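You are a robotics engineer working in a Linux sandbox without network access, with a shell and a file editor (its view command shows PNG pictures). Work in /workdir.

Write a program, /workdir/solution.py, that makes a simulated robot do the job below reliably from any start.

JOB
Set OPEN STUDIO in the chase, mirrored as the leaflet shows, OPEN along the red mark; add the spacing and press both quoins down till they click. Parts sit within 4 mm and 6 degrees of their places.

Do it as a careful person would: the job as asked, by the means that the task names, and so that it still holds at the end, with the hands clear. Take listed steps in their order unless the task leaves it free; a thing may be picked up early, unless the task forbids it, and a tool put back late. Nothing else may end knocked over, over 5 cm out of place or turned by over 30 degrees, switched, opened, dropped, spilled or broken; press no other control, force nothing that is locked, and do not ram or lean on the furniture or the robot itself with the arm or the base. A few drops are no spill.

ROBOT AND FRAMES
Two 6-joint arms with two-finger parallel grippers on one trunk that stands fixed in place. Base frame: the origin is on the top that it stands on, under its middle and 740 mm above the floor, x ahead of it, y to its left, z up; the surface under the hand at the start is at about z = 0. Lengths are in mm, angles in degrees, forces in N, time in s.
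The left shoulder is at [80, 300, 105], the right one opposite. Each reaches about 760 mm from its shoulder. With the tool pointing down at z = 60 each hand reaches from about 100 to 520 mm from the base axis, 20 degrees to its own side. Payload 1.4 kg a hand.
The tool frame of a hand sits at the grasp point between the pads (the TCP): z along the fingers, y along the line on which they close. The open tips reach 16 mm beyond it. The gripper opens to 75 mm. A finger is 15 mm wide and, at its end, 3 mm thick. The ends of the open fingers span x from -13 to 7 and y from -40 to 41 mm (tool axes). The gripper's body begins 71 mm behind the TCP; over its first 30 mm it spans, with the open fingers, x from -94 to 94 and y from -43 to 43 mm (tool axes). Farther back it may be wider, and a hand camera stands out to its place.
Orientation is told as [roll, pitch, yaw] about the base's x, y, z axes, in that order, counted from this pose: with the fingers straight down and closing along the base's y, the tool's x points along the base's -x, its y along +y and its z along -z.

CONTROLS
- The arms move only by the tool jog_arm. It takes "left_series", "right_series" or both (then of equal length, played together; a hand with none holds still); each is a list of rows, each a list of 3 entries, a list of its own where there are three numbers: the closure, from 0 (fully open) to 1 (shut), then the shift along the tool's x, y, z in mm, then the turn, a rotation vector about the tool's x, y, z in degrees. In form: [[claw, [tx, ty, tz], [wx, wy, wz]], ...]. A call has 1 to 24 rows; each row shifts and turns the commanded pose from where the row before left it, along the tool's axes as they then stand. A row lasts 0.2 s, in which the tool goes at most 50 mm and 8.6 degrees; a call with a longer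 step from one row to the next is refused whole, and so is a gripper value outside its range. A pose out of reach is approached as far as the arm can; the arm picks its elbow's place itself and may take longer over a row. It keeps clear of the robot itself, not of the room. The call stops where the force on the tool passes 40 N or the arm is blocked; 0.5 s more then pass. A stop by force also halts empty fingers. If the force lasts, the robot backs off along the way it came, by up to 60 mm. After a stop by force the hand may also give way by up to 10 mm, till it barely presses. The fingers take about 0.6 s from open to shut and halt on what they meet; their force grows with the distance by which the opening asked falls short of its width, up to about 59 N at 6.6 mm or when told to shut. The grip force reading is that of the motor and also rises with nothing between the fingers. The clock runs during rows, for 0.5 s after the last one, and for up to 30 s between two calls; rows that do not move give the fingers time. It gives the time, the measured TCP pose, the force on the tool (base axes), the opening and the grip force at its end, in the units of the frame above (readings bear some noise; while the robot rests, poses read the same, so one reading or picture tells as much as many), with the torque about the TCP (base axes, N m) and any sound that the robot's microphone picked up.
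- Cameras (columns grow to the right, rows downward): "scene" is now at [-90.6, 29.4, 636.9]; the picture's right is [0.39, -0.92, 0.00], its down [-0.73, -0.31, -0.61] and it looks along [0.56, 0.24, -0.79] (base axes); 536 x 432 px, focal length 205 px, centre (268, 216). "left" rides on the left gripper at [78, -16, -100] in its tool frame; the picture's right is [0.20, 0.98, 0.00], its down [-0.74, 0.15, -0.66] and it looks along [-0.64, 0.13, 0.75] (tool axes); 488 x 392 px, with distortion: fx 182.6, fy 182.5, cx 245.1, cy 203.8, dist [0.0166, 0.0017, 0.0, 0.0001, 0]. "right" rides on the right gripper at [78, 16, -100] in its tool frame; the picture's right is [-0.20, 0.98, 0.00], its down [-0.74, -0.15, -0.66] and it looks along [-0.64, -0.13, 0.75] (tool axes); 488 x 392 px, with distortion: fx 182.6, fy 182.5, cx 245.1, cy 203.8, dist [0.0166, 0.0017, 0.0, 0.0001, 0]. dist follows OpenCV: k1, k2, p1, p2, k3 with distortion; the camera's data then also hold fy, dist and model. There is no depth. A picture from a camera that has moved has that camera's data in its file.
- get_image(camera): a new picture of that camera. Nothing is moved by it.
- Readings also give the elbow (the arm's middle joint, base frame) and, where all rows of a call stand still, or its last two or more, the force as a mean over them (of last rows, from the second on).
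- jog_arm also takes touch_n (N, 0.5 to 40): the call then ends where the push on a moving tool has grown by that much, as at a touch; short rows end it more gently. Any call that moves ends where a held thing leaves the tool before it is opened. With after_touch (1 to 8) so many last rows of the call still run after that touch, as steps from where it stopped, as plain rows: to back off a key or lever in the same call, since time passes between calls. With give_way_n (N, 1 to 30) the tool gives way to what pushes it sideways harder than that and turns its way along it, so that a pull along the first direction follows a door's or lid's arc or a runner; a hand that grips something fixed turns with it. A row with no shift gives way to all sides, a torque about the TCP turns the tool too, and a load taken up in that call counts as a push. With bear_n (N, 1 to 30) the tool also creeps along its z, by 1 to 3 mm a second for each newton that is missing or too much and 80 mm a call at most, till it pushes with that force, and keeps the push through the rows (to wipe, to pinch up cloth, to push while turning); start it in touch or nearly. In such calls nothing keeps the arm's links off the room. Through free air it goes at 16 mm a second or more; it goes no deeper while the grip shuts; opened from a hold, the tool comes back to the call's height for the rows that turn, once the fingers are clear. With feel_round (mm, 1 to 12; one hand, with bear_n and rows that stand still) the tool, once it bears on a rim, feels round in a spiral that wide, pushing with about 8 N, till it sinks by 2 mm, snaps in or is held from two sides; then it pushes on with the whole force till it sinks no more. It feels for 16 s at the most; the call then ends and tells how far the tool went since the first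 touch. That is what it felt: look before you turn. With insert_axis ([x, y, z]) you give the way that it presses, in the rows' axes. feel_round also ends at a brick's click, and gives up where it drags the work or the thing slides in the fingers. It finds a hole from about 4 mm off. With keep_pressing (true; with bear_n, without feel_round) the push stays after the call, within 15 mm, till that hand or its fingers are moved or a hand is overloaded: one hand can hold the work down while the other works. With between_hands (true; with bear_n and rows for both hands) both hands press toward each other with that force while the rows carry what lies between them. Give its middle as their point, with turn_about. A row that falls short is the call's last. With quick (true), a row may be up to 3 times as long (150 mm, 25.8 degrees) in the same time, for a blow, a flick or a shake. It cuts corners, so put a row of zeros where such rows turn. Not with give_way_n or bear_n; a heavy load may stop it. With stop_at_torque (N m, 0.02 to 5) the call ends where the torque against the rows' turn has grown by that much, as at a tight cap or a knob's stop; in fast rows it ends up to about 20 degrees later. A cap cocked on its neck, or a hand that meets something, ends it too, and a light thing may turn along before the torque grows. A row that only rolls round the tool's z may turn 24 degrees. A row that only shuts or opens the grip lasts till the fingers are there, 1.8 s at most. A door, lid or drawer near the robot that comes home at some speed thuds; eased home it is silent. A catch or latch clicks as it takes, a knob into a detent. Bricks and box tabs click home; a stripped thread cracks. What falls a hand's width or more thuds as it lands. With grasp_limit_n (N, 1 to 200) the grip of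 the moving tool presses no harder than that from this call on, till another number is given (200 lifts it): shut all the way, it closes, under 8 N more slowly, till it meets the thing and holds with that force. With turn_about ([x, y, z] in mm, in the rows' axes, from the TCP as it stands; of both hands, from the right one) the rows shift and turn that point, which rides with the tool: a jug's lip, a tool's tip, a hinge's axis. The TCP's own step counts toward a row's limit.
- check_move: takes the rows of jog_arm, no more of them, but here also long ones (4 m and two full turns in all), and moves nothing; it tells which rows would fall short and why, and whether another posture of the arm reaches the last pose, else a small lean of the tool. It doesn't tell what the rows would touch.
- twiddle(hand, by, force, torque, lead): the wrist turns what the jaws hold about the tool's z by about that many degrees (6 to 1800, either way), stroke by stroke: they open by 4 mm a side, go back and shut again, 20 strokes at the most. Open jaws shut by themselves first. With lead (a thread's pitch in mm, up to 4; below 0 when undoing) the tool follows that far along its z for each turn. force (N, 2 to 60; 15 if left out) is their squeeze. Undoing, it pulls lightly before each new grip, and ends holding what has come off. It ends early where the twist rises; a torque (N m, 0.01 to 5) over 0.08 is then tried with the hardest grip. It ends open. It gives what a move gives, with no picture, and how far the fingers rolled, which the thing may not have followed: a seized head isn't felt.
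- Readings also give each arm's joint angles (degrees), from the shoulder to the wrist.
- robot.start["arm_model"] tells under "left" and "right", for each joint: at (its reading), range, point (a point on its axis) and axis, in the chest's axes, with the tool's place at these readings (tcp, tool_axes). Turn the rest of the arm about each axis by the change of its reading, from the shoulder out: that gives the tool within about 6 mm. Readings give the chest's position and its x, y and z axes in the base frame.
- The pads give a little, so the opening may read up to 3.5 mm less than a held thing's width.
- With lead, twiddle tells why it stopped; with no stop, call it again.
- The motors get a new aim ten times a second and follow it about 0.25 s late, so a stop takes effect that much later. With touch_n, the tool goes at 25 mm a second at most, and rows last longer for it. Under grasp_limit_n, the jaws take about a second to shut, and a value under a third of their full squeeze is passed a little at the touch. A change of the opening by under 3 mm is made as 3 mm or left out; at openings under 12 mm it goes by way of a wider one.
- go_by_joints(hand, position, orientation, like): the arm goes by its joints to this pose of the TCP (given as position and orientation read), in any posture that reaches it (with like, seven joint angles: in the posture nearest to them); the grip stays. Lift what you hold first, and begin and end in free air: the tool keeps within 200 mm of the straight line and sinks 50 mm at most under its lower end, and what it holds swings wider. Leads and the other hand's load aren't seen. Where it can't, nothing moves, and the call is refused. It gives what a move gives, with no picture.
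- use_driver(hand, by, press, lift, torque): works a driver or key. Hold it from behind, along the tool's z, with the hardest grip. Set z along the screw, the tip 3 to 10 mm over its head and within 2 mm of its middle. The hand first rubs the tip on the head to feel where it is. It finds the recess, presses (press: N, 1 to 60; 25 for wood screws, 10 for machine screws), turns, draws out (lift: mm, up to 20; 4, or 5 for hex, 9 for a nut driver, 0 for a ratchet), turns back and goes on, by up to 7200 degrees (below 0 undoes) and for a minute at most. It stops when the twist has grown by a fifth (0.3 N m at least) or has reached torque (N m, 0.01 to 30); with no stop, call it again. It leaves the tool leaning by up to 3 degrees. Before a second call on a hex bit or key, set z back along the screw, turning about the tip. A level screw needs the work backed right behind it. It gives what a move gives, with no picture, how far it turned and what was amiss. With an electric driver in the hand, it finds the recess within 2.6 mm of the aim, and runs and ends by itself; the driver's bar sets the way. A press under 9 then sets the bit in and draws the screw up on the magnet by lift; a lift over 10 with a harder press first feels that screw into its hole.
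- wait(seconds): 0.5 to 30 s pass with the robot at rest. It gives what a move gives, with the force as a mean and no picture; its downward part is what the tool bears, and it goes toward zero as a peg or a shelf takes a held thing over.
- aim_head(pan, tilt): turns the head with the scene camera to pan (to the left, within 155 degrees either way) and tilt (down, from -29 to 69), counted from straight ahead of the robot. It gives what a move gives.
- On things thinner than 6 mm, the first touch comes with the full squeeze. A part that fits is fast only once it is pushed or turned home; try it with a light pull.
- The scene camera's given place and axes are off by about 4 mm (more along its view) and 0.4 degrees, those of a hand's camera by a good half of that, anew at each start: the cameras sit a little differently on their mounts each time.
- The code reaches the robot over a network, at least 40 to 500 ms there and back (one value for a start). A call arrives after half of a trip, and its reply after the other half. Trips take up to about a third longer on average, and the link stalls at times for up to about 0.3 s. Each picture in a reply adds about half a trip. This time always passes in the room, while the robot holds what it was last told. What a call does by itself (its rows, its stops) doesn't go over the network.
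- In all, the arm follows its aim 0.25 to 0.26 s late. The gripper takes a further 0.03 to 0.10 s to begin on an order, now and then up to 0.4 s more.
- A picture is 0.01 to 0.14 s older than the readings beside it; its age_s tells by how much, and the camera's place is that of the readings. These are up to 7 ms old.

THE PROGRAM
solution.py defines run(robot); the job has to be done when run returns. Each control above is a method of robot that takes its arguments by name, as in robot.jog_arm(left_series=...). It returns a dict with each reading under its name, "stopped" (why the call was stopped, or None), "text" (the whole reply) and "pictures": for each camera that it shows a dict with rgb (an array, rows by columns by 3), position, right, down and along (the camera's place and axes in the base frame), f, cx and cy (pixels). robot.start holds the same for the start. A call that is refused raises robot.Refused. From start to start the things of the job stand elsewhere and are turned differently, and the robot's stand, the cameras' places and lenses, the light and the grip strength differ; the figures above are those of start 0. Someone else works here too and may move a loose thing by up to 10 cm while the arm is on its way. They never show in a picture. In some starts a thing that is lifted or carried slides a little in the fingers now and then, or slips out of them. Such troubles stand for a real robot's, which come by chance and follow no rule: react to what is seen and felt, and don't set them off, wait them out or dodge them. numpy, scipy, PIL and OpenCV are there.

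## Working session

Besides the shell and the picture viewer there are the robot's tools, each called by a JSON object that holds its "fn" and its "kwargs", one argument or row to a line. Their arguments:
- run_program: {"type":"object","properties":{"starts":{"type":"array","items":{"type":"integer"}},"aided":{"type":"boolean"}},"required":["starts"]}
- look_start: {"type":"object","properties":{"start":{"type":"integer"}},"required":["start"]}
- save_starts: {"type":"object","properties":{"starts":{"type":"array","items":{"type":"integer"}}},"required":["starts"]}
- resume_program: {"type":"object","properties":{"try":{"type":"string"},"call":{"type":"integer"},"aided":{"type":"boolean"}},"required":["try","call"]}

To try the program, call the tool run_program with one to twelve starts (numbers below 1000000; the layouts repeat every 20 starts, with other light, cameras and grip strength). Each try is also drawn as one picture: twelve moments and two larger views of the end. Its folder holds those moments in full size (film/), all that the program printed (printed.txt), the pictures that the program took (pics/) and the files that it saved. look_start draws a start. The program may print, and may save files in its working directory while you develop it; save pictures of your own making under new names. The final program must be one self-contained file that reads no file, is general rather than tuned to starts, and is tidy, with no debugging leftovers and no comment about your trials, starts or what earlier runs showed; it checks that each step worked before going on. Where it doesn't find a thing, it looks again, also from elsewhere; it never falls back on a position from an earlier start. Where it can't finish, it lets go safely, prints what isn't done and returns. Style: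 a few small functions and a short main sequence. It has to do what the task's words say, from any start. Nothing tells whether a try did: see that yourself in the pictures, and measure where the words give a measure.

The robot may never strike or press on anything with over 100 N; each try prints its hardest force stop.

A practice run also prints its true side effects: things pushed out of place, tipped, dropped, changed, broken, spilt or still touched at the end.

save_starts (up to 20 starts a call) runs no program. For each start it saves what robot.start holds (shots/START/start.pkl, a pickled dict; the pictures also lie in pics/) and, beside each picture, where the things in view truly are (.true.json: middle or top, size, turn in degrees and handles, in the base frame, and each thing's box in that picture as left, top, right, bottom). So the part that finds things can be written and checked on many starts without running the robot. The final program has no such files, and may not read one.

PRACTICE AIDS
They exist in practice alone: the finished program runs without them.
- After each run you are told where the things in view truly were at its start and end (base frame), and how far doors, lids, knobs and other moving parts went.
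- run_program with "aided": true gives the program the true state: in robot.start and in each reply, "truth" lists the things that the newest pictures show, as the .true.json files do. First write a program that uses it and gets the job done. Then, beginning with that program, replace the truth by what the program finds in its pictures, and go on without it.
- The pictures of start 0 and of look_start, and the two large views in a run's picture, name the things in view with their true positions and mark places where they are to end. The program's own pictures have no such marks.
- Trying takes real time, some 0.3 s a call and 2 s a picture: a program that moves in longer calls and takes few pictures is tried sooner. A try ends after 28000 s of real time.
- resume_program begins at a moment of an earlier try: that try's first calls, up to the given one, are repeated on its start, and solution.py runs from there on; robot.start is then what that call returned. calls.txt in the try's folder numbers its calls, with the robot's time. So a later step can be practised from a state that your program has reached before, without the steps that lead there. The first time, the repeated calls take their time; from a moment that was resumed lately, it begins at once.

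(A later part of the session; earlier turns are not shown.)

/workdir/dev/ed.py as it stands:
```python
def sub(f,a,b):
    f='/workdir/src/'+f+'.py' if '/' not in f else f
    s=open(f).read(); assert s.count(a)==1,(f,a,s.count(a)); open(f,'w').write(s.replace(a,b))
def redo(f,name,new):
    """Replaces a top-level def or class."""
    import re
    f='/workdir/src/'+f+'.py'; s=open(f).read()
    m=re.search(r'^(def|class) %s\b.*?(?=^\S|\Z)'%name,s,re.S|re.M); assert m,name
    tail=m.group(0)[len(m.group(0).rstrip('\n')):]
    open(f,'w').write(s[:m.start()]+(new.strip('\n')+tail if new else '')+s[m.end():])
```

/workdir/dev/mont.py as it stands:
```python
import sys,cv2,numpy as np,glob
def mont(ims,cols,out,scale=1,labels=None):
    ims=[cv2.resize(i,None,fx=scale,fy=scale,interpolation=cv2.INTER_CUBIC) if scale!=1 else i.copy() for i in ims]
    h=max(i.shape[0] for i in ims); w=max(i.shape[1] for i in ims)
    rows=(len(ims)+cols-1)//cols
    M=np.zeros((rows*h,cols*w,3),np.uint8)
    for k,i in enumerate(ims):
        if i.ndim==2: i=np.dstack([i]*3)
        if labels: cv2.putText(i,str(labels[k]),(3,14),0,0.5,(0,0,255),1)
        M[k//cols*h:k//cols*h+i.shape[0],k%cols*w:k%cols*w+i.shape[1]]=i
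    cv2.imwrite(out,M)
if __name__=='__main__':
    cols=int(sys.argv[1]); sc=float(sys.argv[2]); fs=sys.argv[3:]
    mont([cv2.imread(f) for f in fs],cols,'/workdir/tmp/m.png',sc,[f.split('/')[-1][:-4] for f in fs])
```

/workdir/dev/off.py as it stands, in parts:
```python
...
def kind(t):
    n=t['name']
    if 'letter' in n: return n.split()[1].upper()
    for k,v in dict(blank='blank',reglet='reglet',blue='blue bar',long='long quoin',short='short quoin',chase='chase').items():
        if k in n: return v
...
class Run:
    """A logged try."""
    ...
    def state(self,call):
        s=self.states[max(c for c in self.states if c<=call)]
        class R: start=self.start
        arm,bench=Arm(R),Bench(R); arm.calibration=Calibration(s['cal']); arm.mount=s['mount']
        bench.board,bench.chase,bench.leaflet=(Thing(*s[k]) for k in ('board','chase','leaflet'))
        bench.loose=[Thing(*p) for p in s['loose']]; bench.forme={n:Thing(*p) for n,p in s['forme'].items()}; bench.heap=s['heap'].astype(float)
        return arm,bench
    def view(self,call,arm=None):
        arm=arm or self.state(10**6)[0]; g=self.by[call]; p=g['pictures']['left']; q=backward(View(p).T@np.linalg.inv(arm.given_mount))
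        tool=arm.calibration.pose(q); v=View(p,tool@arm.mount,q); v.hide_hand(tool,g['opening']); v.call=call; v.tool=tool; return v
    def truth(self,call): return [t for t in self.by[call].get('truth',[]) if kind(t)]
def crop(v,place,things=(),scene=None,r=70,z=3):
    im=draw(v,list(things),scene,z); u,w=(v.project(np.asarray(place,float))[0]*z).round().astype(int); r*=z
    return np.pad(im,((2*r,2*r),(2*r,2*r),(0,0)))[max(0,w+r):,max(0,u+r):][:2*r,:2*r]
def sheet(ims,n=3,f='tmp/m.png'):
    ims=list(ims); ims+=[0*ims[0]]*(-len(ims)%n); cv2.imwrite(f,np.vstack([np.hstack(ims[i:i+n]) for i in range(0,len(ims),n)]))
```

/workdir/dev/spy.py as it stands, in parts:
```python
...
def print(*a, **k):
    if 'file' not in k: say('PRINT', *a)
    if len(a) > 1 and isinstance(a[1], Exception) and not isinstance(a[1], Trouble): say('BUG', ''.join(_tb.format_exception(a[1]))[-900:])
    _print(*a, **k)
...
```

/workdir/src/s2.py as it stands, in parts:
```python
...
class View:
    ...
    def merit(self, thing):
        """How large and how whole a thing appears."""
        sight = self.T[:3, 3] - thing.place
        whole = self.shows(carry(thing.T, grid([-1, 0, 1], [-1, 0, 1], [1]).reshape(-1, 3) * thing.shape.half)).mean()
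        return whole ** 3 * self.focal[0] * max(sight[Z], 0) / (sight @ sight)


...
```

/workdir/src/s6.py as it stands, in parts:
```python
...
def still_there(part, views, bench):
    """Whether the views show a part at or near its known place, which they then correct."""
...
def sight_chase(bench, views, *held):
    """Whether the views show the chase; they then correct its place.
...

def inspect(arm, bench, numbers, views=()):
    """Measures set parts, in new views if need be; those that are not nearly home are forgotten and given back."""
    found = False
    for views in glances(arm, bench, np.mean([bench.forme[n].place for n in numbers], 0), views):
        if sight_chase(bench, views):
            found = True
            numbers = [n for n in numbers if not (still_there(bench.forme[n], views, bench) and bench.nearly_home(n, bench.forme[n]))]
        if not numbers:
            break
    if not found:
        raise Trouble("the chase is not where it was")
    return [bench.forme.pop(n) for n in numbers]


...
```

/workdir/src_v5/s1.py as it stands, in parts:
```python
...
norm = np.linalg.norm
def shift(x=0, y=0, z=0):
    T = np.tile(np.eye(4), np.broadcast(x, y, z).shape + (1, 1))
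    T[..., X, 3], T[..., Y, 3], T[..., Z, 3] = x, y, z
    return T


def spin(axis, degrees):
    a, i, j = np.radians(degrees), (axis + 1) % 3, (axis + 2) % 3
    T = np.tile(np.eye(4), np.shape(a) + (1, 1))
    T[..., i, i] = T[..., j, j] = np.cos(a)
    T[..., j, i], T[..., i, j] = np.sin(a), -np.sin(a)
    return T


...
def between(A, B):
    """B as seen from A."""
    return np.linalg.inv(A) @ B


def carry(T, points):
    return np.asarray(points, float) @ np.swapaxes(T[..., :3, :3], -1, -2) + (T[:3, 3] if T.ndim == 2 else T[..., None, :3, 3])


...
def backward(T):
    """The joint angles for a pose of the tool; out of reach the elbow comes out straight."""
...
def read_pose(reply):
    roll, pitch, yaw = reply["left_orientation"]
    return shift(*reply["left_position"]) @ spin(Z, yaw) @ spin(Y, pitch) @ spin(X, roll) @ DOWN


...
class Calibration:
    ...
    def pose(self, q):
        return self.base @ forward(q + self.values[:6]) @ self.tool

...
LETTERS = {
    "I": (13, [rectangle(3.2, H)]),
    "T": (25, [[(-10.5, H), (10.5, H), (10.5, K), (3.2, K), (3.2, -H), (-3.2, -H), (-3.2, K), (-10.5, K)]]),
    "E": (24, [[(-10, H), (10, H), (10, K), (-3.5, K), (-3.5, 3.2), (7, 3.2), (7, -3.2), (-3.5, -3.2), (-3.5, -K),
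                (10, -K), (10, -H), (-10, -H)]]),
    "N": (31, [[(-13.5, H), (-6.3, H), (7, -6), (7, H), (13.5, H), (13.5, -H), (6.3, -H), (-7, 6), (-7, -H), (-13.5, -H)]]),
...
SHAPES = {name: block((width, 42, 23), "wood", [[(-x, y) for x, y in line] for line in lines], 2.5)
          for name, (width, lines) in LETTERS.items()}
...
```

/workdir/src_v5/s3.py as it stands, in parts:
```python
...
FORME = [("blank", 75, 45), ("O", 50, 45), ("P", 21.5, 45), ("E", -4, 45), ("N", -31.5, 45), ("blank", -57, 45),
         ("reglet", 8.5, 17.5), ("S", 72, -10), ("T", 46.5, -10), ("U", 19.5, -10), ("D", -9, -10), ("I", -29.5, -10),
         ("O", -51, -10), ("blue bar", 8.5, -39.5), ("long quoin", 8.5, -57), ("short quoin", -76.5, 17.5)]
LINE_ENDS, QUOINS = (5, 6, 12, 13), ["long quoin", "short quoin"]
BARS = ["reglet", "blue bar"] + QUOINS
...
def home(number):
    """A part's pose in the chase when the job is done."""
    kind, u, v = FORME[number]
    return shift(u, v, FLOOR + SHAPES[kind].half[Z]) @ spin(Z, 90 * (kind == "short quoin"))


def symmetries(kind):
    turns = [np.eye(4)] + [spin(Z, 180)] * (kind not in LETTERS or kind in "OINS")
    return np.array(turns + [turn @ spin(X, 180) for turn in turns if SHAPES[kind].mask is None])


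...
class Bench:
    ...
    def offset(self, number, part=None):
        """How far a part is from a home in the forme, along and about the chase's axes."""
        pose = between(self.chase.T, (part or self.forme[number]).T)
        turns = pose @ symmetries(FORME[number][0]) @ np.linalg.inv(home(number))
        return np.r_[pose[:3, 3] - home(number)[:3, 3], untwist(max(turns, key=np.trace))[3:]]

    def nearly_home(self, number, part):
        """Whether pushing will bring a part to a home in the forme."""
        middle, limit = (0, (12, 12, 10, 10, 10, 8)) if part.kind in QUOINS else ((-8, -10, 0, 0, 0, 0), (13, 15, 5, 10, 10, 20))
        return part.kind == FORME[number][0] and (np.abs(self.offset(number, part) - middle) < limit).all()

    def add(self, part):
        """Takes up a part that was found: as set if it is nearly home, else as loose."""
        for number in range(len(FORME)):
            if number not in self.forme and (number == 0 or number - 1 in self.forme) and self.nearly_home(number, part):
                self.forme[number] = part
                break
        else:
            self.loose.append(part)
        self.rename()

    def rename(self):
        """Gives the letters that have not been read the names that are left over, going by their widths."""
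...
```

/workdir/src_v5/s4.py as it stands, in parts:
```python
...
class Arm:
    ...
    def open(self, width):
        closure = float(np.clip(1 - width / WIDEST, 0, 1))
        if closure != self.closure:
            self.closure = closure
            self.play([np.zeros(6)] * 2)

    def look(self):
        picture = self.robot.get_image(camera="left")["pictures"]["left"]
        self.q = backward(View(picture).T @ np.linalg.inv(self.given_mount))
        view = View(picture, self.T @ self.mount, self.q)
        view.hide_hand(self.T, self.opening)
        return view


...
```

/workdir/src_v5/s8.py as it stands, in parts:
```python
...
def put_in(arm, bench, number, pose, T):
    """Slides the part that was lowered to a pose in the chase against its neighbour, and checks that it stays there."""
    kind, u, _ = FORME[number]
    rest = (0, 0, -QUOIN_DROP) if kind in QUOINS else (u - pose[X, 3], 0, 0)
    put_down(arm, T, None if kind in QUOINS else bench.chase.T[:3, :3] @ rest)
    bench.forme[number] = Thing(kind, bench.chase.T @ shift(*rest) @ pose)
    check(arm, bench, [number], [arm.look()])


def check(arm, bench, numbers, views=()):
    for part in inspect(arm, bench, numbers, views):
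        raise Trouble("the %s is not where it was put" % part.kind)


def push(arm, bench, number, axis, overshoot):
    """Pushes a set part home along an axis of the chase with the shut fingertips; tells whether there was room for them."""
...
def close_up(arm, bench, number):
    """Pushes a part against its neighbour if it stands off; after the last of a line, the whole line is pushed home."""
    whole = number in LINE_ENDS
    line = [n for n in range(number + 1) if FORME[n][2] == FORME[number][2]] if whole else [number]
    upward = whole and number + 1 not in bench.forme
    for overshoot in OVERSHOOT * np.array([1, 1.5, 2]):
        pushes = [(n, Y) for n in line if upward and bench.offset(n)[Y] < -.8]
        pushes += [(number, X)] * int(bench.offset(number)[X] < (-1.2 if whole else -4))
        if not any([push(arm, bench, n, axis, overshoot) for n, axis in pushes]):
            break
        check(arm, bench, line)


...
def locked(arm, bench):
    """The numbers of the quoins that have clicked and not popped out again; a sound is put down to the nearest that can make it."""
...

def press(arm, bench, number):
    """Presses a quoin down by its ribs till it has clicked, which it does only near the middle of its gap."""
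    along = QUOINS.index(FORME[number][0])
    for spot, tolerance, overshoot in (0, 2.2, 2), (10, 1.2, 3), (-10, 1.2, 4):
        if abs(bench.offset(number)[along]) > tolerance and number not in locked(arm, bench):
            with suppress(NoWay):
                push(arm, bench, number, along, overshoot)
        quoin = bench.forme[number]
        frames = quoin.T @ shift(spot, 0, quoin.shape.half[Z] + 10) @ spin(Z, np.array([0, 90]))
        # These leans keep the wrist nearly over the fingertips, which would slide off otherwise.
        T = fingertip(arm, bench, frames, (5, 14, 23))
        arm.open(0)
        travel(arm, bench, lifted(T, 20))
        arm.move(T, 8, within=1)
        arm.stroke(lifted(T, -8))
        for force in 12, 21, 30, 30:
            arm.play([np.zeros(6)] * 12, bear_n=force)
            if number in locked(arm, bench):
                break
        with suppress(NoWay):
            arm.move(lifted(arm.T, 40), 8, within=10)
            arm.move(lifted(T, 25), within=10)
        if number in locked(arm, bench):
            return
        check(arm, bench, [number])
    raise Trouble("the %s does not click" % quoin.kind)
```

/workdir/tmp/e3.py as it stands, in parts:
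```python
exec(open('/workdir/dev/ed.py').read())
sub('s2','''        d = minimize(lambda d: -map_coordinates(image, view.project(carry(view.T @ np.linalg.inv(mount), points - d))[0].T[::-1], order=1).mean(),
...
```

View /workdir/tmp/m.png

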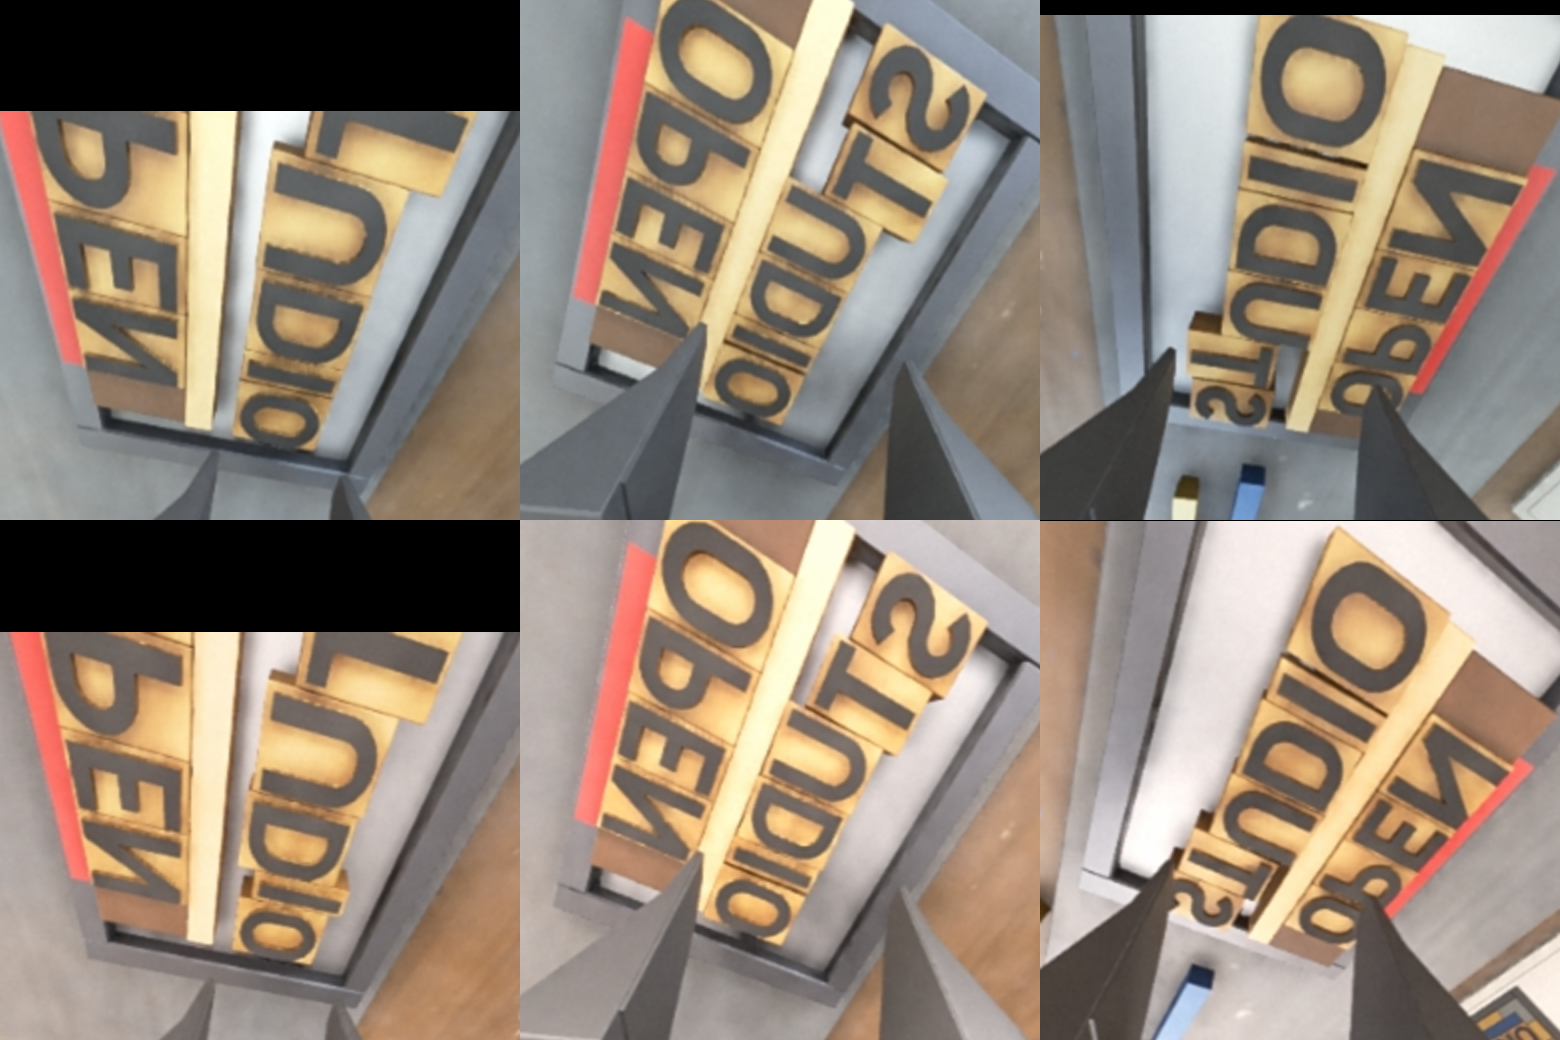

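```bash
cd /workdir; cat > tmp/r7.py <<'E'
exec(open('dev/off.py').read())
R=Run('027_start56'); print(SHAPES['long quoin'].half,SHAPES['short quoin'].half)
arm,bench=R.state(1390)
for n,k,r in R.calls:
    if 1389<n<1450 or 1553<n<1590:
        T=between(bench.chase.T,arm.calibration.pose(backward(read_pose(r))))
        print(n,'tip',carry(T,(0,0,16)),'z',T[:3,2].round(2).tolist(),'y',T[:3,1].round(1).tolist(),'F',np.array(r['left_wrist_force'])@bench.chase.T[:3,:3],len(k['left_series']),k.get('bear_n',''))
ims=[]
for c in 1389,1415,1446,1553:
    v=R.view(c,arm); ims.append(crop(v,bench.chase.place,[],None,r=130,z=2))
sheet(ims,2)
E
python tmp/r7.py; grep -v "move calls" runs/027_start56/log.txt | tail -22 | cut -c1-200; grep -h -A2 "PRESS" runs/02[3457]_*/log.txt | grep -c PRESS;  grep -h "push 1[45]" runs/02[3457]_*/log.txt; sed -n '/^def fit_along/,/^def /p' src/s3.py
```

```text
[55.   8.  10.5] [42.5  8.  10.5]
1391 tip [ 10.2 -59.4  87.7] z [0.0, -0.01, -1.0] y [0.0, -1.0, 0.0] F [ 0.2 -0.  -0.5] 2 
1393 tip [ 74.1 -56.3  49.6] z [0.01, 0.0, -1.0] y [1.0, -0.0, 0.0] F [-0.9 -1.1 -0.5] 19 
1394 tip [ 73.7 -56.5  42.4] z [-0.0, -0.0, -1.0] y [1.0, 0.0, -0.0] F [-0.2 -1.   0.3] 2 
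1395 tip [ 73.4 -57.5  25.7] z [-0.0, -0.01, -1.0] y [1.0, 0.0, -0.0] F [-0.6  0.8  0.4] 10 
1396 tip [ 67.1 -56.3  23.7] z [-0.0, -0.0, -1.0] y [1.0, 0.0, -0.0] F [0.6 0.9 0.3] 3 
1397 tip [ 70.1 -57.2  23.9] z [-0.0, -0.0, -1.0] y [1.0, 0.0, -0.0] F [0.2 1.2 0.1] 3 
1398 tip [ 70.1 -55.7  46.5] z [-0.0, 0.0, -1.0] y [1.0, 0.0, -0.0] F [-0.5  0.7 -0.9] 3 
1401 tip [  9.  -56.4  58.9] z [-0.0, -0.09, -1.0] y [1.0, 0.0, -0.0] F [ 2.3  1.2 -0.5] 3 
1402 tip [  7.6 -57.5  36.3] z [-0.0, -0.09, -1.0] y [1.0, 0.0, -0.0] F [-0.2 -1.   1.5] 4 
1403 tip [  8.9 -57.3  35.1] z [-0.0, -0.09, -1.0] y [1.0, 0.0, -0.0] F [0.1 0.3 1.1] 2 
1404 tip [  8.6 -56.1  28.1] z [0.0, -0.09, -1.0] y [1.0, 0.0, 0.0] F [1.1 0.1 0.8] 3 
1405 tip [  8.3 -56.6  24.9] z [0.0, -0.09, -1.0] y [1.0, -0.0, 0.0] F [-0.  -0.5 13.2] 12 12
1406 tip [  8.1 -56.5  23.8] z [-0.0, -0.09, -1.0] y [1.0, -0.0, -0.0] F [ 0.7  0.  22.1] 12 21
1407 tip [  8.6 -55.5  19.3] z [-0.01, -0.08, -1.0] y [1.0, -0.0, -0.0] F [ 3.4  2.2 29.8] 12 30
1408 tip [  8.8 -55.   18.4] z [-0.01, -0.08, -1.0] y [1.0, -0.0, -0.0] F [ 5.   3.2 30.4] 12 30
1409 tip [  7.7 -56.5  25.2] z [-0.01, -0.08, -1.0] y [1.0, -0.0, -0.0] F [4.3 4.1 5.8] 12 
1410 tip [  5.8 -60.8  47.9] z [0.01, -0.08, -1.0] y [1.0, 0.0, 0.0] F [ 0.4 -0.4 -0.7] 4 
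1411 tip [  8.2 -58.2  61.7] z [0.0, -0.09, -1.0] y [1.0, 0.0, 0.0] F [ 1.5  3.3 -2.5] 2 
1413 tip [ 32.4 -76.   54. ] z [-0.16, 0.18, -0.97] y [0.8, 0.6, -0.0] F [ 0.6 -0.2  0.4] 13 
1414 tip [ 31.5 -76.6  54.7] z [-0.17, 0.19, -0.97] y [0.8, 0.6, -0.0] F [-0.6 -0.4  0.7] 2 
1417 tip [ 31.6 -76.6  54.5] z [-0.17, 0.19, -0.97] y [0.8, 0.7, -0.0] F [ 0.1 -0.4  0.1] 2 
1419 tip [ 73.1 -57.3  48.7] z [-0.01, 0.01, -1.0] y [1.0, 0.0, -0.0] F [-0.2 -1.8 -0.2] 13 
1420 tip [ 73.7 -57.7  43.1] z [0.0, -0.0, -1.0] y [1.0, 0.0, 0.0] F [-0.1 -1.9  0.7] 2 
1421 tip [ 73.6 -56.4  40.9] z [0.0, 0.0, -1.0] y [1.0, 0.0, 0.0] F [-0.9 -1.7  0.3] 2 
1422 tip [ 73.5 -55.9  41.1] z [0.0, 0.0, -1.0] y [1.0, 0.0, 0.0] F [-0.   0.5 -0.5] 2 
1423 tip [ 73.3 -57.2  42.5] z [0.0, -0.0, -1.0] y [1.0, 0.0, 0.0] F [ 1.2  0.1 -3.7] 2 
1424 tip [ 73.3 -58.9  27.8] z [-0.0, -0.01, -1.0] y [1.0, 0.0, -0.0] F [-0.2 -0.3 -0.1] 10 
1425 tip [ 66.2 -57.   25.3] z [0.0, -0.01, -1.0] y [1.0, 0.0, 0.0] F [ 0.4  1.4 -1. ] 3 
1426 tip [ 70.1 -58.6  25.6] z [0.0, -0.01, -1.0] y [1.0, 0.0, 0.0] F [-0.3  1.2 -0.5] 3 
1427 tip [ 70.9 -57.8  47.8] z [0.0, -0.0, -1.0] y [1.0, 0.0, 0.0] F [-1.1  0.   0. ] 3 
1430 tip [ 19.9 -56.1  55.8] z [-0.0, -0.08, -1.0] y [1.0, 0.0, -0.0] F [ 1.3  2.1 -0.5] 3 
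1431 tip [ 18.  -60.2  39.9] z [-0.0, -0.1, -0.99] y [1.0, 0.0, -0.0] F [0.4 0.4 0.8] 4 
1432 tip [ 19.7 -58.1  34.9] z [0.0, -0.09, -1.0] y [1.0, 0.0, 0.0] F [ 1.3  3.2 -1.2] 2 
1433 tip [ 18.2 -56.4  34.3] z [0.0, -0.09, -1.0] y [1.0, 0.0, 0.0] F [ 0.9  1.1 -0.7] 2 
1434 tip [ 18.5 -56.6  35.1] z [0.01, -0.09, -1.0] y [1.0, 0.0, 0.0] F [1.  1.4 0.2] 2 
1435 tip [ 17.8 -58.4  28.4] z [-0.0, -0.09, -1.0] y [1.0, 0.0, -0.0] F [-0.  -0.7  0.4] 3 
1436 tip [ 17.8 -58.8  25.3] z [-0.0, -0.09, -1.0] y [1.0, 0.0, -0.0] F [ 0.6 -0.2 12.6] 12 12
1437 tip [ 17.6 -58.7  23.8] z [-0.01, -0.09, -1.0] y [1.0, 0.0, -0.0] F [ 0.4 -0.3 22.4] 12 21
1438 tip [ 18.3 -57.4  18.9] z [-0.01, -0.08, -1.0] y [1.0, 0.0, -0.0] F [ 1.9  3.  29.3] 12 30
1439 tip [ 17.5 -56.8  18.3] z [-0.01, -0.08, -1.0] y [1.0, 0.0, -0.0] F [ 3.1  1.9 31.3] 12 30
1440 tip [ 16.4 -58.5  25.4] z [-0.01, -0.08, -1.0] y [1.0, 0.0, -0.0] F [2.4 3.7 6. ] 12 
1441 tip [ 16.2 -63.   49.3] z [0.01, -0.08, -1.0] y [1.0, 0.0, 0.0] F [ 0.3  0.5 -1.9] 4 
1442 tip [ 18.8 -57.6  60.2] z [0.01, -0.09, -1.0] y [1.0, 0.0, 0.0] F [ 0.3  0.1 -0.5] 2 
1444 tip [ 33.7 -77.6  55.1] z [-0.17, 0.17, -0.97] y [0.8, 0.6, -0.0] F [-0.4  1.1 -0.9] 13 
1445 tip [ 33.2 -78.6  55.2] z [-0.17, 0.18, -0.97] y [0.8, 0.6, -0.0] F [ 0.1 -0.1  0.4] 2 
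1448 tip [ 33.1 -78.7  55.2] z [-0.17, 0.18, -0.97] y [0.8, 0.6, -0.0] F [-0.2 -0.1  0. ] 2 
1555 tip [ 31.9 -79.   55.5] z [-0.17, 0.18, -0.97] y [0.8, 0.7, -0.0] F [ 0.3  0.6 -0.3] 2 
1557 tip [ 71.2 -57.6  48.6] z [-0.0, 0.01, -1.0] y [1.0, 0.0, -0.0] F [ 0.5 -0.7  0.4] 13 
1558 tip [ 71.2 -57.9  43. ] z [-0.0, -0.0, -1.0] y [1.0, 0.0, -0.0] F [-0.  -0.6  0.5] 2 
1559 tip [ 71.1 -57.7  25.9] z [-0.0, -0.01, -1.0] y [1.0, 0.0, -0.0] F [ 0.5 -0.3  0.6] 10 
1560 tip [ 64.8 -56.3  24.1] z [0.0, -0.0, -1.0] y [1.0, 0.0, 0.0] F [ 1.5  2.6 -0.4] 3 
1561 tip [ 68.5 -57.7  24.5] z [0.0, -0.0, -1.0] y [1.0, 0.0, 0.0] F [-0.5  0.3 -0.1] 3 
1562 tip [ 68.8 -56.7  47.3] z [0.0, 0.0, -1.0] y [1.0, 0.0, 0.0] F [-0.3  0.1 -0.6] 3 
1565 tip [ 19.6 -58.1  57.6] z [-0.0, -0.09, -1.0] y [1.0, 0.0, -0.0] F [1.5 0.1 0.2] 3 
1566 tip [ 17.2 -59.2  37.7] z [-0.0, -0.09, -1.0] y [1.0, 0.0, -0.0] F [ 0.2 -1.1 -0.1] 4 
1567 tip [ 17.9 -58.6  35.1] z [0.0, -0.09, -1.0] y [1.0, 0.0, 0.0] F [1.2 0.5 1.2] 2 
1568 tip [ 18.3 -57.7  28.7] z [0.01, -0.09, -1.0] y [1.0, 0.0, 0.0] F [0.2 0.7 0.9] 3 
1569 tip [ 17.8 -58.1  25.1] z [0.01, -0.09, -1.0] y [1.0, 0.0, 0.0] F [-0.4 -0.6 13.1] 12 12
1570 tip [ 17.5 -58.1  23.7] z [-0.0, -0.09, -1.0] y [1.0, 0.0, -0.0] F [ 0.7  0.5 21.6] 12 21
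1571 tip [ 18.  -57.3  19.7] z [-0.0, -0.08, -1.0] y [1.0, 0.0, -0.0] F [ 3.3  1.8 29.5] 12 30
1572 tip [ 18.3 -56.3  18.6] z [0.0, -0.08, -1.0] y [1.0, 0.0, 0.0] F [ 3.   1.2 30.7] 12 30
1573 tip [ 17.2 -58.3  25.4] z [-0.0, -0.08, -1.0] y [1.0, 0.0, -0.0] F [3.6 3.2 5.6] 12 
1574 tip [ 14.7 -62.5  51.1] z [0.0, -0.08, -1.0] y [1.0, 0.0, 0.0] F [ 1.   0.2 -1.5] 4 
1575 tip [ 18.  -58.8  60.2] z [0.01, -0.09, -1.0] y [1.0, 0.0, 0.0] F [-1.5 -1.1 -0.6] 2 
1577 tip [ 32.  -77.7  54.1] z [-0.16, 0.18, -0.97] y [0.8, 0.6, -0.0] F [ 0.1  0.3 -0.1] 13 
1578 tip [ 31.4 -78.6  54.3] z [-0.17, 0.18, -0.97] y [0.8, 0.6, -0.0] F [ 0.6 -0.4  0.6] 2 
1581 tip [ 31.6 -78.2  54. ] z [-0.17, 0.19, -0.97] y [0.8, 0.6, -0.0] F [-0.1  1.1  1. ] 2 
1583 tip [ 70.1 -57.3  48.7] z [-0.0, 0.01, -1.0] y [1.0, 0.0, -0.0] F [ 0.8 -0.4 -0.9] 13 
1584 tip [ 71.1 -58.7  43.7] z [-0.0, -0.0, -1.0] y [1.0, 0.0, -0.0] F [-0.3  0.2 -0.8] 2 
1585 tip [ 71.2 -57.8  42.3] z [-0.0, 0.0, -1.0] y [1.0, 0.0, -0.0] F [-0.2 -0.7  0.8] 2 
1586 tip [ 71.6 -57.8  25. ] z [0.0, -0.01, -1.0] y [1.0, 0.0, 0.0] F [-0.3 -0.3  0.8] 10 
1587 tip [ 64.4 -56.3  23.8] z [0.01, -0.0, -1.0] y [1.0, -0.0, 0.0] F [ 0.2  1.  -0.2] 3 
1588 tip [ 68.7 -57.6  23.7] z [0.01, -0.0, -1.0] y [1.0, 0.0, 0.0] F [ 0.  -0.6  0.2] 3 
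1589 tip [ 69.6 -56.9  46.2] z [0.01, -0.0, -1.0] y [1.0, 0.0, 0.0] F [-0.1  0.7  0.6] 3 
[1920 c1606 r2138] SET 15 short quoin refusals 0
[1920 c1607 r2150]   pick short quoin [165.2 149.8  17.3] y48 t90 s0.89 cost 20.9 spare 12 lean 30 pad [15.  4.  0.]
[1945 c1616 r2164]   held 20.5/21 seen [ 1.3 -0.  -1.5] s0.73
[1958 c1624 r2183]   stop 168 after 15.7 slid [-0.6  0.  -0. ] s0.80
[1972 c1635 r2210]   pick short quoin [368.  522.   42.5] y60 t90 s0.00 cost 10.0 spare 12 lean 50 pad [0.  0.  6.1]
[1997 c1648 r2225]   held 15.4/16 seen [-0.2 -5.1  5. ] s0.65
[2004 c1655 r2239]   stop 100 after 6.4 slid [-1.3 -0.2  1. ] s0.80
[2036 c1677 r2276]   study short quoin [368.  522.   10.5] y140 t0 s0.00 -> short quoin [368.1 518.4  10.6] y141 t0 s0.88
[2036 c1678 r2280]   pick short quoin [368.1 518.4  10.6] y141 t0 s0.88 cost 2.0 spare 12 lean 0 pad [-15.    0.    6.1]
[2055 c1689 r2294]   held 15.4/16 seen [-0.3 -0.3  0.1] s0.88
[2062 c1695 r2305]   stop 1 after 0.0 slid [ 0.3 -0.3  1.3] s0.79
[2077 c1706 r2323]     chase [ 1.6 -1.4  0.   0.  -0.   0.1] [303.5 262.7   9.8] y124.3 t0.3
[2077 c1706 r2323]   offset [-0.7  3.9 -0.1] s0.85
[2077 c1706 r2323] PRESS 15
[2077 c1706 r2323]   push 15 1 [-0.7  3.9 -0.1]
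[2123 c1734 r2381]     chase [-2.6  0.4  0.   0.   0.   0.1] [304.6 260.3   9.8] y124.4 t0.3
[2123 c1734 r2381]   push 15 1 [ 1.3  2.9 -0.2]
[2170 c1763 r2439]   push 15 1 [ 1.1  2.7 -0.1]
[2194 c1781 r2463]    ! None {'heard': 'snap'}
[2213 c1791 r2480] FINAL [-0.1 -0.   0.1] [ 0.3 -0.1 -0.5] [ 0.5 -0.4 -0.1] [ 0.5  0.  -0.1] [ 0.1  0.1 -0.3] [-0.4  0.1 -0.1] [-0.3  2.  -0.4] [-0.4  0.5  0.5] [-0.2  0.3  0.2] [-0.   0.6 -0.5] [-1.4
[2213 c1791 r2480] PRINT The forme is set and locked.
[2213 c1791 r2480] END
73
[2053 c1764 r2210]   push 15 1 [ 0.3  2.2 -0.1]
[1894 c1373 r1993]   push 15 1 [-0.4  4.1  0.8]
[1188 c1311 r1378]   push 14 0 [-3.7  0.9  0.1]
[1232 c1338 r1418]   push 14 0 [-3.2  0.4 -0. ]
[1211 c1415 r1356]   push 14 0 [-3.   0.8  0.3]
[2148 c1835 r2532]   push 15 1 [0.7 2.1 0. ]
[1885 c1455 r2326]   push 15 1 [-0.   2.2 -0.2]
[1591 c1389 r1782]   push 14 0 [2.9 0.5 0.3]
[1634 c1415 r1835]   push 14 0 [2.6 0.9 0.6]
[1682 c1446 r1890]   push 14 0 [2.3 0.8 0.7]
[1794 c1523 r2004]   push 14 0 [ 2.5 -0.3 -0. ]
[1841 c1553 r2054]   push 14 0 [ 1.5 -0.1 -0. ]
[1883 c1579 r2103]   push 14 0 [ 1.7  0.2 -0. ]
[2077 c1706 r2323]   push 15 1 [-0.7  3.9 -0.1]
[2123 c1734 r2381]   push 15 1 [ 1.3  2.9 -0.2]
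[2170 c1763 r2439]   push 15 1 [ 1.1  2.7 -0.1]
[1460 c1111 r1668]   push 14 0 [-2.4 -0.2  0.2]
[2046 c1873 r2218]   push 14 0 [-2.5  0.9  0.1]
def fit_along(part, views, scene, sigma, axes, doubt=.002):
    """Like fit, but gives a new part, and also tries a bar farther along its length, at a loss of score by the mm."""
    steps = (0, -8, 8, -16, 16, -26, 26) if part.kind in BARS and abs(part.T[Z, X]) < .5 else (0,)
    tries = [part.at(part.T @ shift(step)) for step in steps]
    for moved in tries:
        fit(moved, views, [thing for thing in scene if thing is not part], sigma, axes)
    return max(tries, key=lambda moved: moved.score - doubt * norm(moved.place - part.place))


def stain(part, views):
```

View /workdir/tmp/m.png

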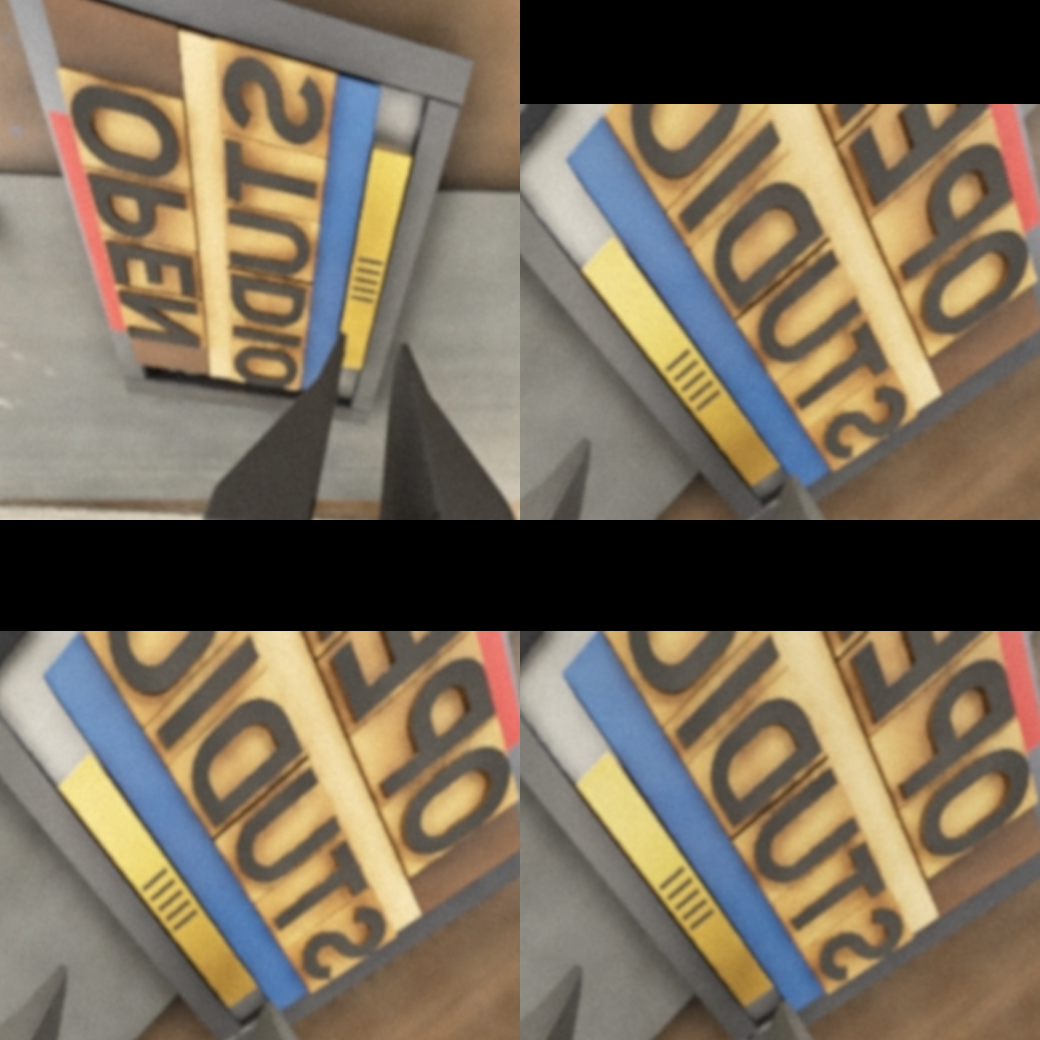

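```bash
cd /workdir; python - <<'E'
exec(open('dev/ed.py').read())
sub('s3','''        """Takes up a part that was found: as set if it is nearly home, else as loose."""
        for number in range(len(FORME)):
            if number not in self.forme and (number == 0 or number - 1 in self.forme) and self.nearly_home(number, part):
                self.forme[number] = part
                break
        else:
            self.loose.append(part)
        self.rename()
''','''        """Takes up a part that was found; loose parts that are nearly home count as set if their turn has come."""
        self.loose.append(part)
        for number in range(len(FORME)):
            near = [part for part in self.loose if self.nearly_home(number, part)]
            if near and number not in self.forme and number <= max(self.forme, default=-1) + 1:
                self.forme[number] = near[0]
                self.loose.remove(near[0])
        self.rename()
''')
sub('s3','''def symmetries(kind):''','''def line_to(number):
    """The numbers of the parts in a line of the forme, up to one of them."""
    return [n for n in range(number + 1) if FORME[n][2] == FORME[number][2]]


def symmetries(kind):''')
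sub('s6','''def inspect(arm, bench, numbers, views=()):''','''def measure(bench, number, views):
    """Whether the views show a set part nearly home; unless it is plain at its known place, it is sought all about its home."""
    part, found = bench.forme[number], []
    known, steps = part.T, () if part.kind in QUOINS else (0, -8, -16)
    for T in [known] + [bench.chase.T @ shift(u, v) @ home(number) for u in steps for v in steps]:
        part.T = T
        if still_there(part, views, bench) and bench.nearly_home(number, part) and (T is known or part.score > .6):
            found.append((part.score + .15 * (T is known), part.T))
            if T is known and part.score > .65:
                break
    part.T = max(found, key=lambda sighting: sighting[0])[1] if found else known
    return bool(found)


def inspect(arm, bench, numbers, views=()):''')
sub('s6','''[n for n in numbers if not (still_there(bench.forme[n], views, bench) and bench.nearly_home(n, bench.forme[n]))]''','''[n for n in numbers if not measure(bench, n, views)]''')
sub('s8','''    check(arm, bench, [number], [arm.look()])
''','''    check(arm, bench, [number], [arm.look()])
    # The fingers may have dragged earlier parts of the line along.
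    if number in LINE_ENDS and kind not in BARS:
        check(arm, bench, line_to(number))
''')
sub('s8','''[n for n in range(number + 1) if FORME[n][2] == FORME[number][2]] if whole else [number]''','''line_to(number) if whole else [number]''')
sub('s8','''def press(arm, bench, number):
    """Presses a quoin down by its ribs till it has clicked, which it does only near the middle of its gap."""
    along = QUOINS.index(FORME[number][0])
    for spot, tolerance, overshoot in (0, 2.2, 2), (10, 1.2, 3), (-10, 1.2, 4):
        if abs(bench.offset(number)[along]) > tolerance and number not in locked(arm, bench):
            with suppress(NoWay):
                push(arm, bench, number, along, overshoot)
        quoin''','''def centre(arm, bench, number, tolerance):
    """Pushes a quoin to the middle of its gap; each push goes farther by what the one before fell short."""
    along, overshoot = QUOINS.index(FORME[number][0]), 2
    for _ in range(4):
        miss = bench.offset(number)[along]
        if abs(miss) < tolerance or number in locked(arm, bench) or not push(arm, bench, number, along, overshoot):
            break
        check(arm, bench, [number])
        left = bench.offset(number)[along]
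        overshoot = min(overshoot + abs(left), 8) if left * miss > 0 else 1


def press(arm, bench, number):
    """Presses a quoin down by its ribs till it has clicked, which it does only near the middle of its gap."""
    for spot, tolerance in (0, 2.2), (10, 1.2), (-10, .8):
        with suppress(NoWay):
            centre(arm, bench, number, tolerance)
        quoin''')
E
cat > tmp/r8.py <<'E'
exec(open('dev/off.py').read())
def job(name):
    R=Run(name); rows=[]
    for c in R.by:
        if c<150 or 'opening' not in R.by[c] or R.by[c]['opening']<70: continue
        arm,bench=R.state(c); v=R.view(c,arm)
        ch=[t for t in R.truth(c) if kind(t)=='chase']
        if not ch or len(bench.forme)<3 or v.merit(bench.chase)<.5 or ch[0].get('tilt',0)>2: continue
        if not sight_chase(bench,[v]): continue
        C=shift(*ch[0]['centre'])@spin(Z,ch[0]['yaw'])
        if C[:3,0]@bench.chase.T[:3,0]<0: C=C@spin(Z,180)
        for n,p in bench.forme.items():
            if p.kind in QUOINS: continue
            tr=[between(C,shift(*t['centre']))[:2,3]-home(n)[:2,3] for t in R.truth(c) if kind(t)==p.kind]
            tr=[t for t in tr if norm(t)<28]
            if not tr: continue
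            T0=p.T; a=still_there(p,[v],bench) and bench.nearly_home(n,p); ea=norm(bench.offset(n)[:2]-tr[0]); sa=p.score
            p.T=T0; b=measure(bench,n,[v]); eb=norm(bench.offset(n)[:2]-tr[0]); Tb=p.T
            # from a stale place
            p.T=bench.chase.T@shift(tr[0][0]+[0,-9][c%2],tr[0][1]+[11,0][c%2]*(1 if tr[0][1]<-4 else -1))@home(n); d=measure(bench,n,[v]); ed=norm(bench.offset(n)[:2]-tr[0]); p.T=Tb
            rows.append((name,c,n,p.kind,a,ea,sa,b,eb,d,ed))
    return rows
names=['023_start29','023_start16','023_start13','024_start28','024_start33']
with Pool(2) as p: rows=sum(p.map(job,names),[])
pickle.dump(rows,open('tmp/r8.pkl','wb'))
for grp,f in dict(letter=lambda k:k in LETTERS,blank=lambda k:k=='blank',bar=lambda k:k in BARS).items():
    r=[x for x in rows if f(x[3])]; print(grp,len(r))
    for lab,i,j in ('old',4,5),('new',7,8),('stale',9,10):
        ok=[x[j] for x in r if x[i]]; print('  ',lab,'found',len(ok),'err>4',sum(e>4 for e in ok),'med %.1f'%np.median(ok))
for x in rows:
    if x[7] and x[8]>4: print(*[round(v,2) if isinstance(v,float) else v for v in x])
E
time python tmp/r8.py
```

```text
letter 14
   old found 14 err>4 0 med 0.8
   new found 14 err>4 0 med 0.8
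   stale found 14 err>4 0 med 0.8
blank 4
   old found 2 err>4 0 med 1.7
   new found 2 err>4 0 med 1.7
   stale found 2 err>4 0 med 1.6
bar 2
   old found 2 err>4 0 med 0.5
   new found 2 err>4 0 med 0.5
   stale found 2 err>4 0 med 0.6
real	0m8.536s
user	0m8.762s
sys	0m0.821s
```

```bash
cd /workdir; sed -i 's/v.merit(bench.chase)<.5/v.merit(bench.chase)<.1/; s/^names=.*/names=[d.split("\/")[1] for d in sorted(glob.glob("runs\/02[34]_*\/log.pkl"))]/' tmp/r8.py; time timeout 560 python tmp/r8.py
```

```text
real	9m20.014s
user	0m0.503s
sys	0m0.075s
```

```bash
cd /workdir; pkill -f tmp/r8.py; sed -i 's/^names=.*/names=[d.split("\/")[1] for d in sorted(glob.glob("runs\/02[34]_*\/log.pkl"))][::3]/' tmp/r8.py; nohup python tmp/r8.py > tmp/r8.out 2>&1 &
sleep 420; cat /workdir/tmp/r8.out
```

```text
letter 785
   old found 744 err>4 1 med 0.9
   new found 766 err>4 5 med 0.9
   stale found 762 err>4 14 med 0.9
blank 190
   old found 164 err>4 0 med 1.0
   new found 170 err>4 5 med 1.0
   stale found 169 err>4 17 med 1.1
bar 121
   old found 116 err>4 1 med 1.0
   new found 117 err>4 1 med 1.0
   stale found 118 err>4 6 med 0.9
023_start11 1129 0 blank False 1.04 0 True 8.1 True 8.86
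023_start23 1130 5 blank False 0.91 0 True 19.78 True 19.78
023_start23 1301 3 E False 0.41 0 True 10.71 True 10.71
023_start34 1265 5 blank False 0.64 0 True 4.62 True 4.47
024_start28 541 1 O False 1.17 0 True 11.32 True 11.32
024_start28 932 0 blank False 0.61 0 True 7.95 True 7.95
024_start28 1032 6 reglet True 6.31 0.64 True 6.31 True 11.07
024_start28 1349 1 O False 0.89 0 True 10.72 True 8.75
024_start28 1386 1 O True 4.77 0.54 True 4.77 False 11.0
024_start32 748 3 E False 1.27 0 True 15.22 True 15.22
024_start32 1023 0 blank False 0.35 0 True 7.02 True 7.49
```

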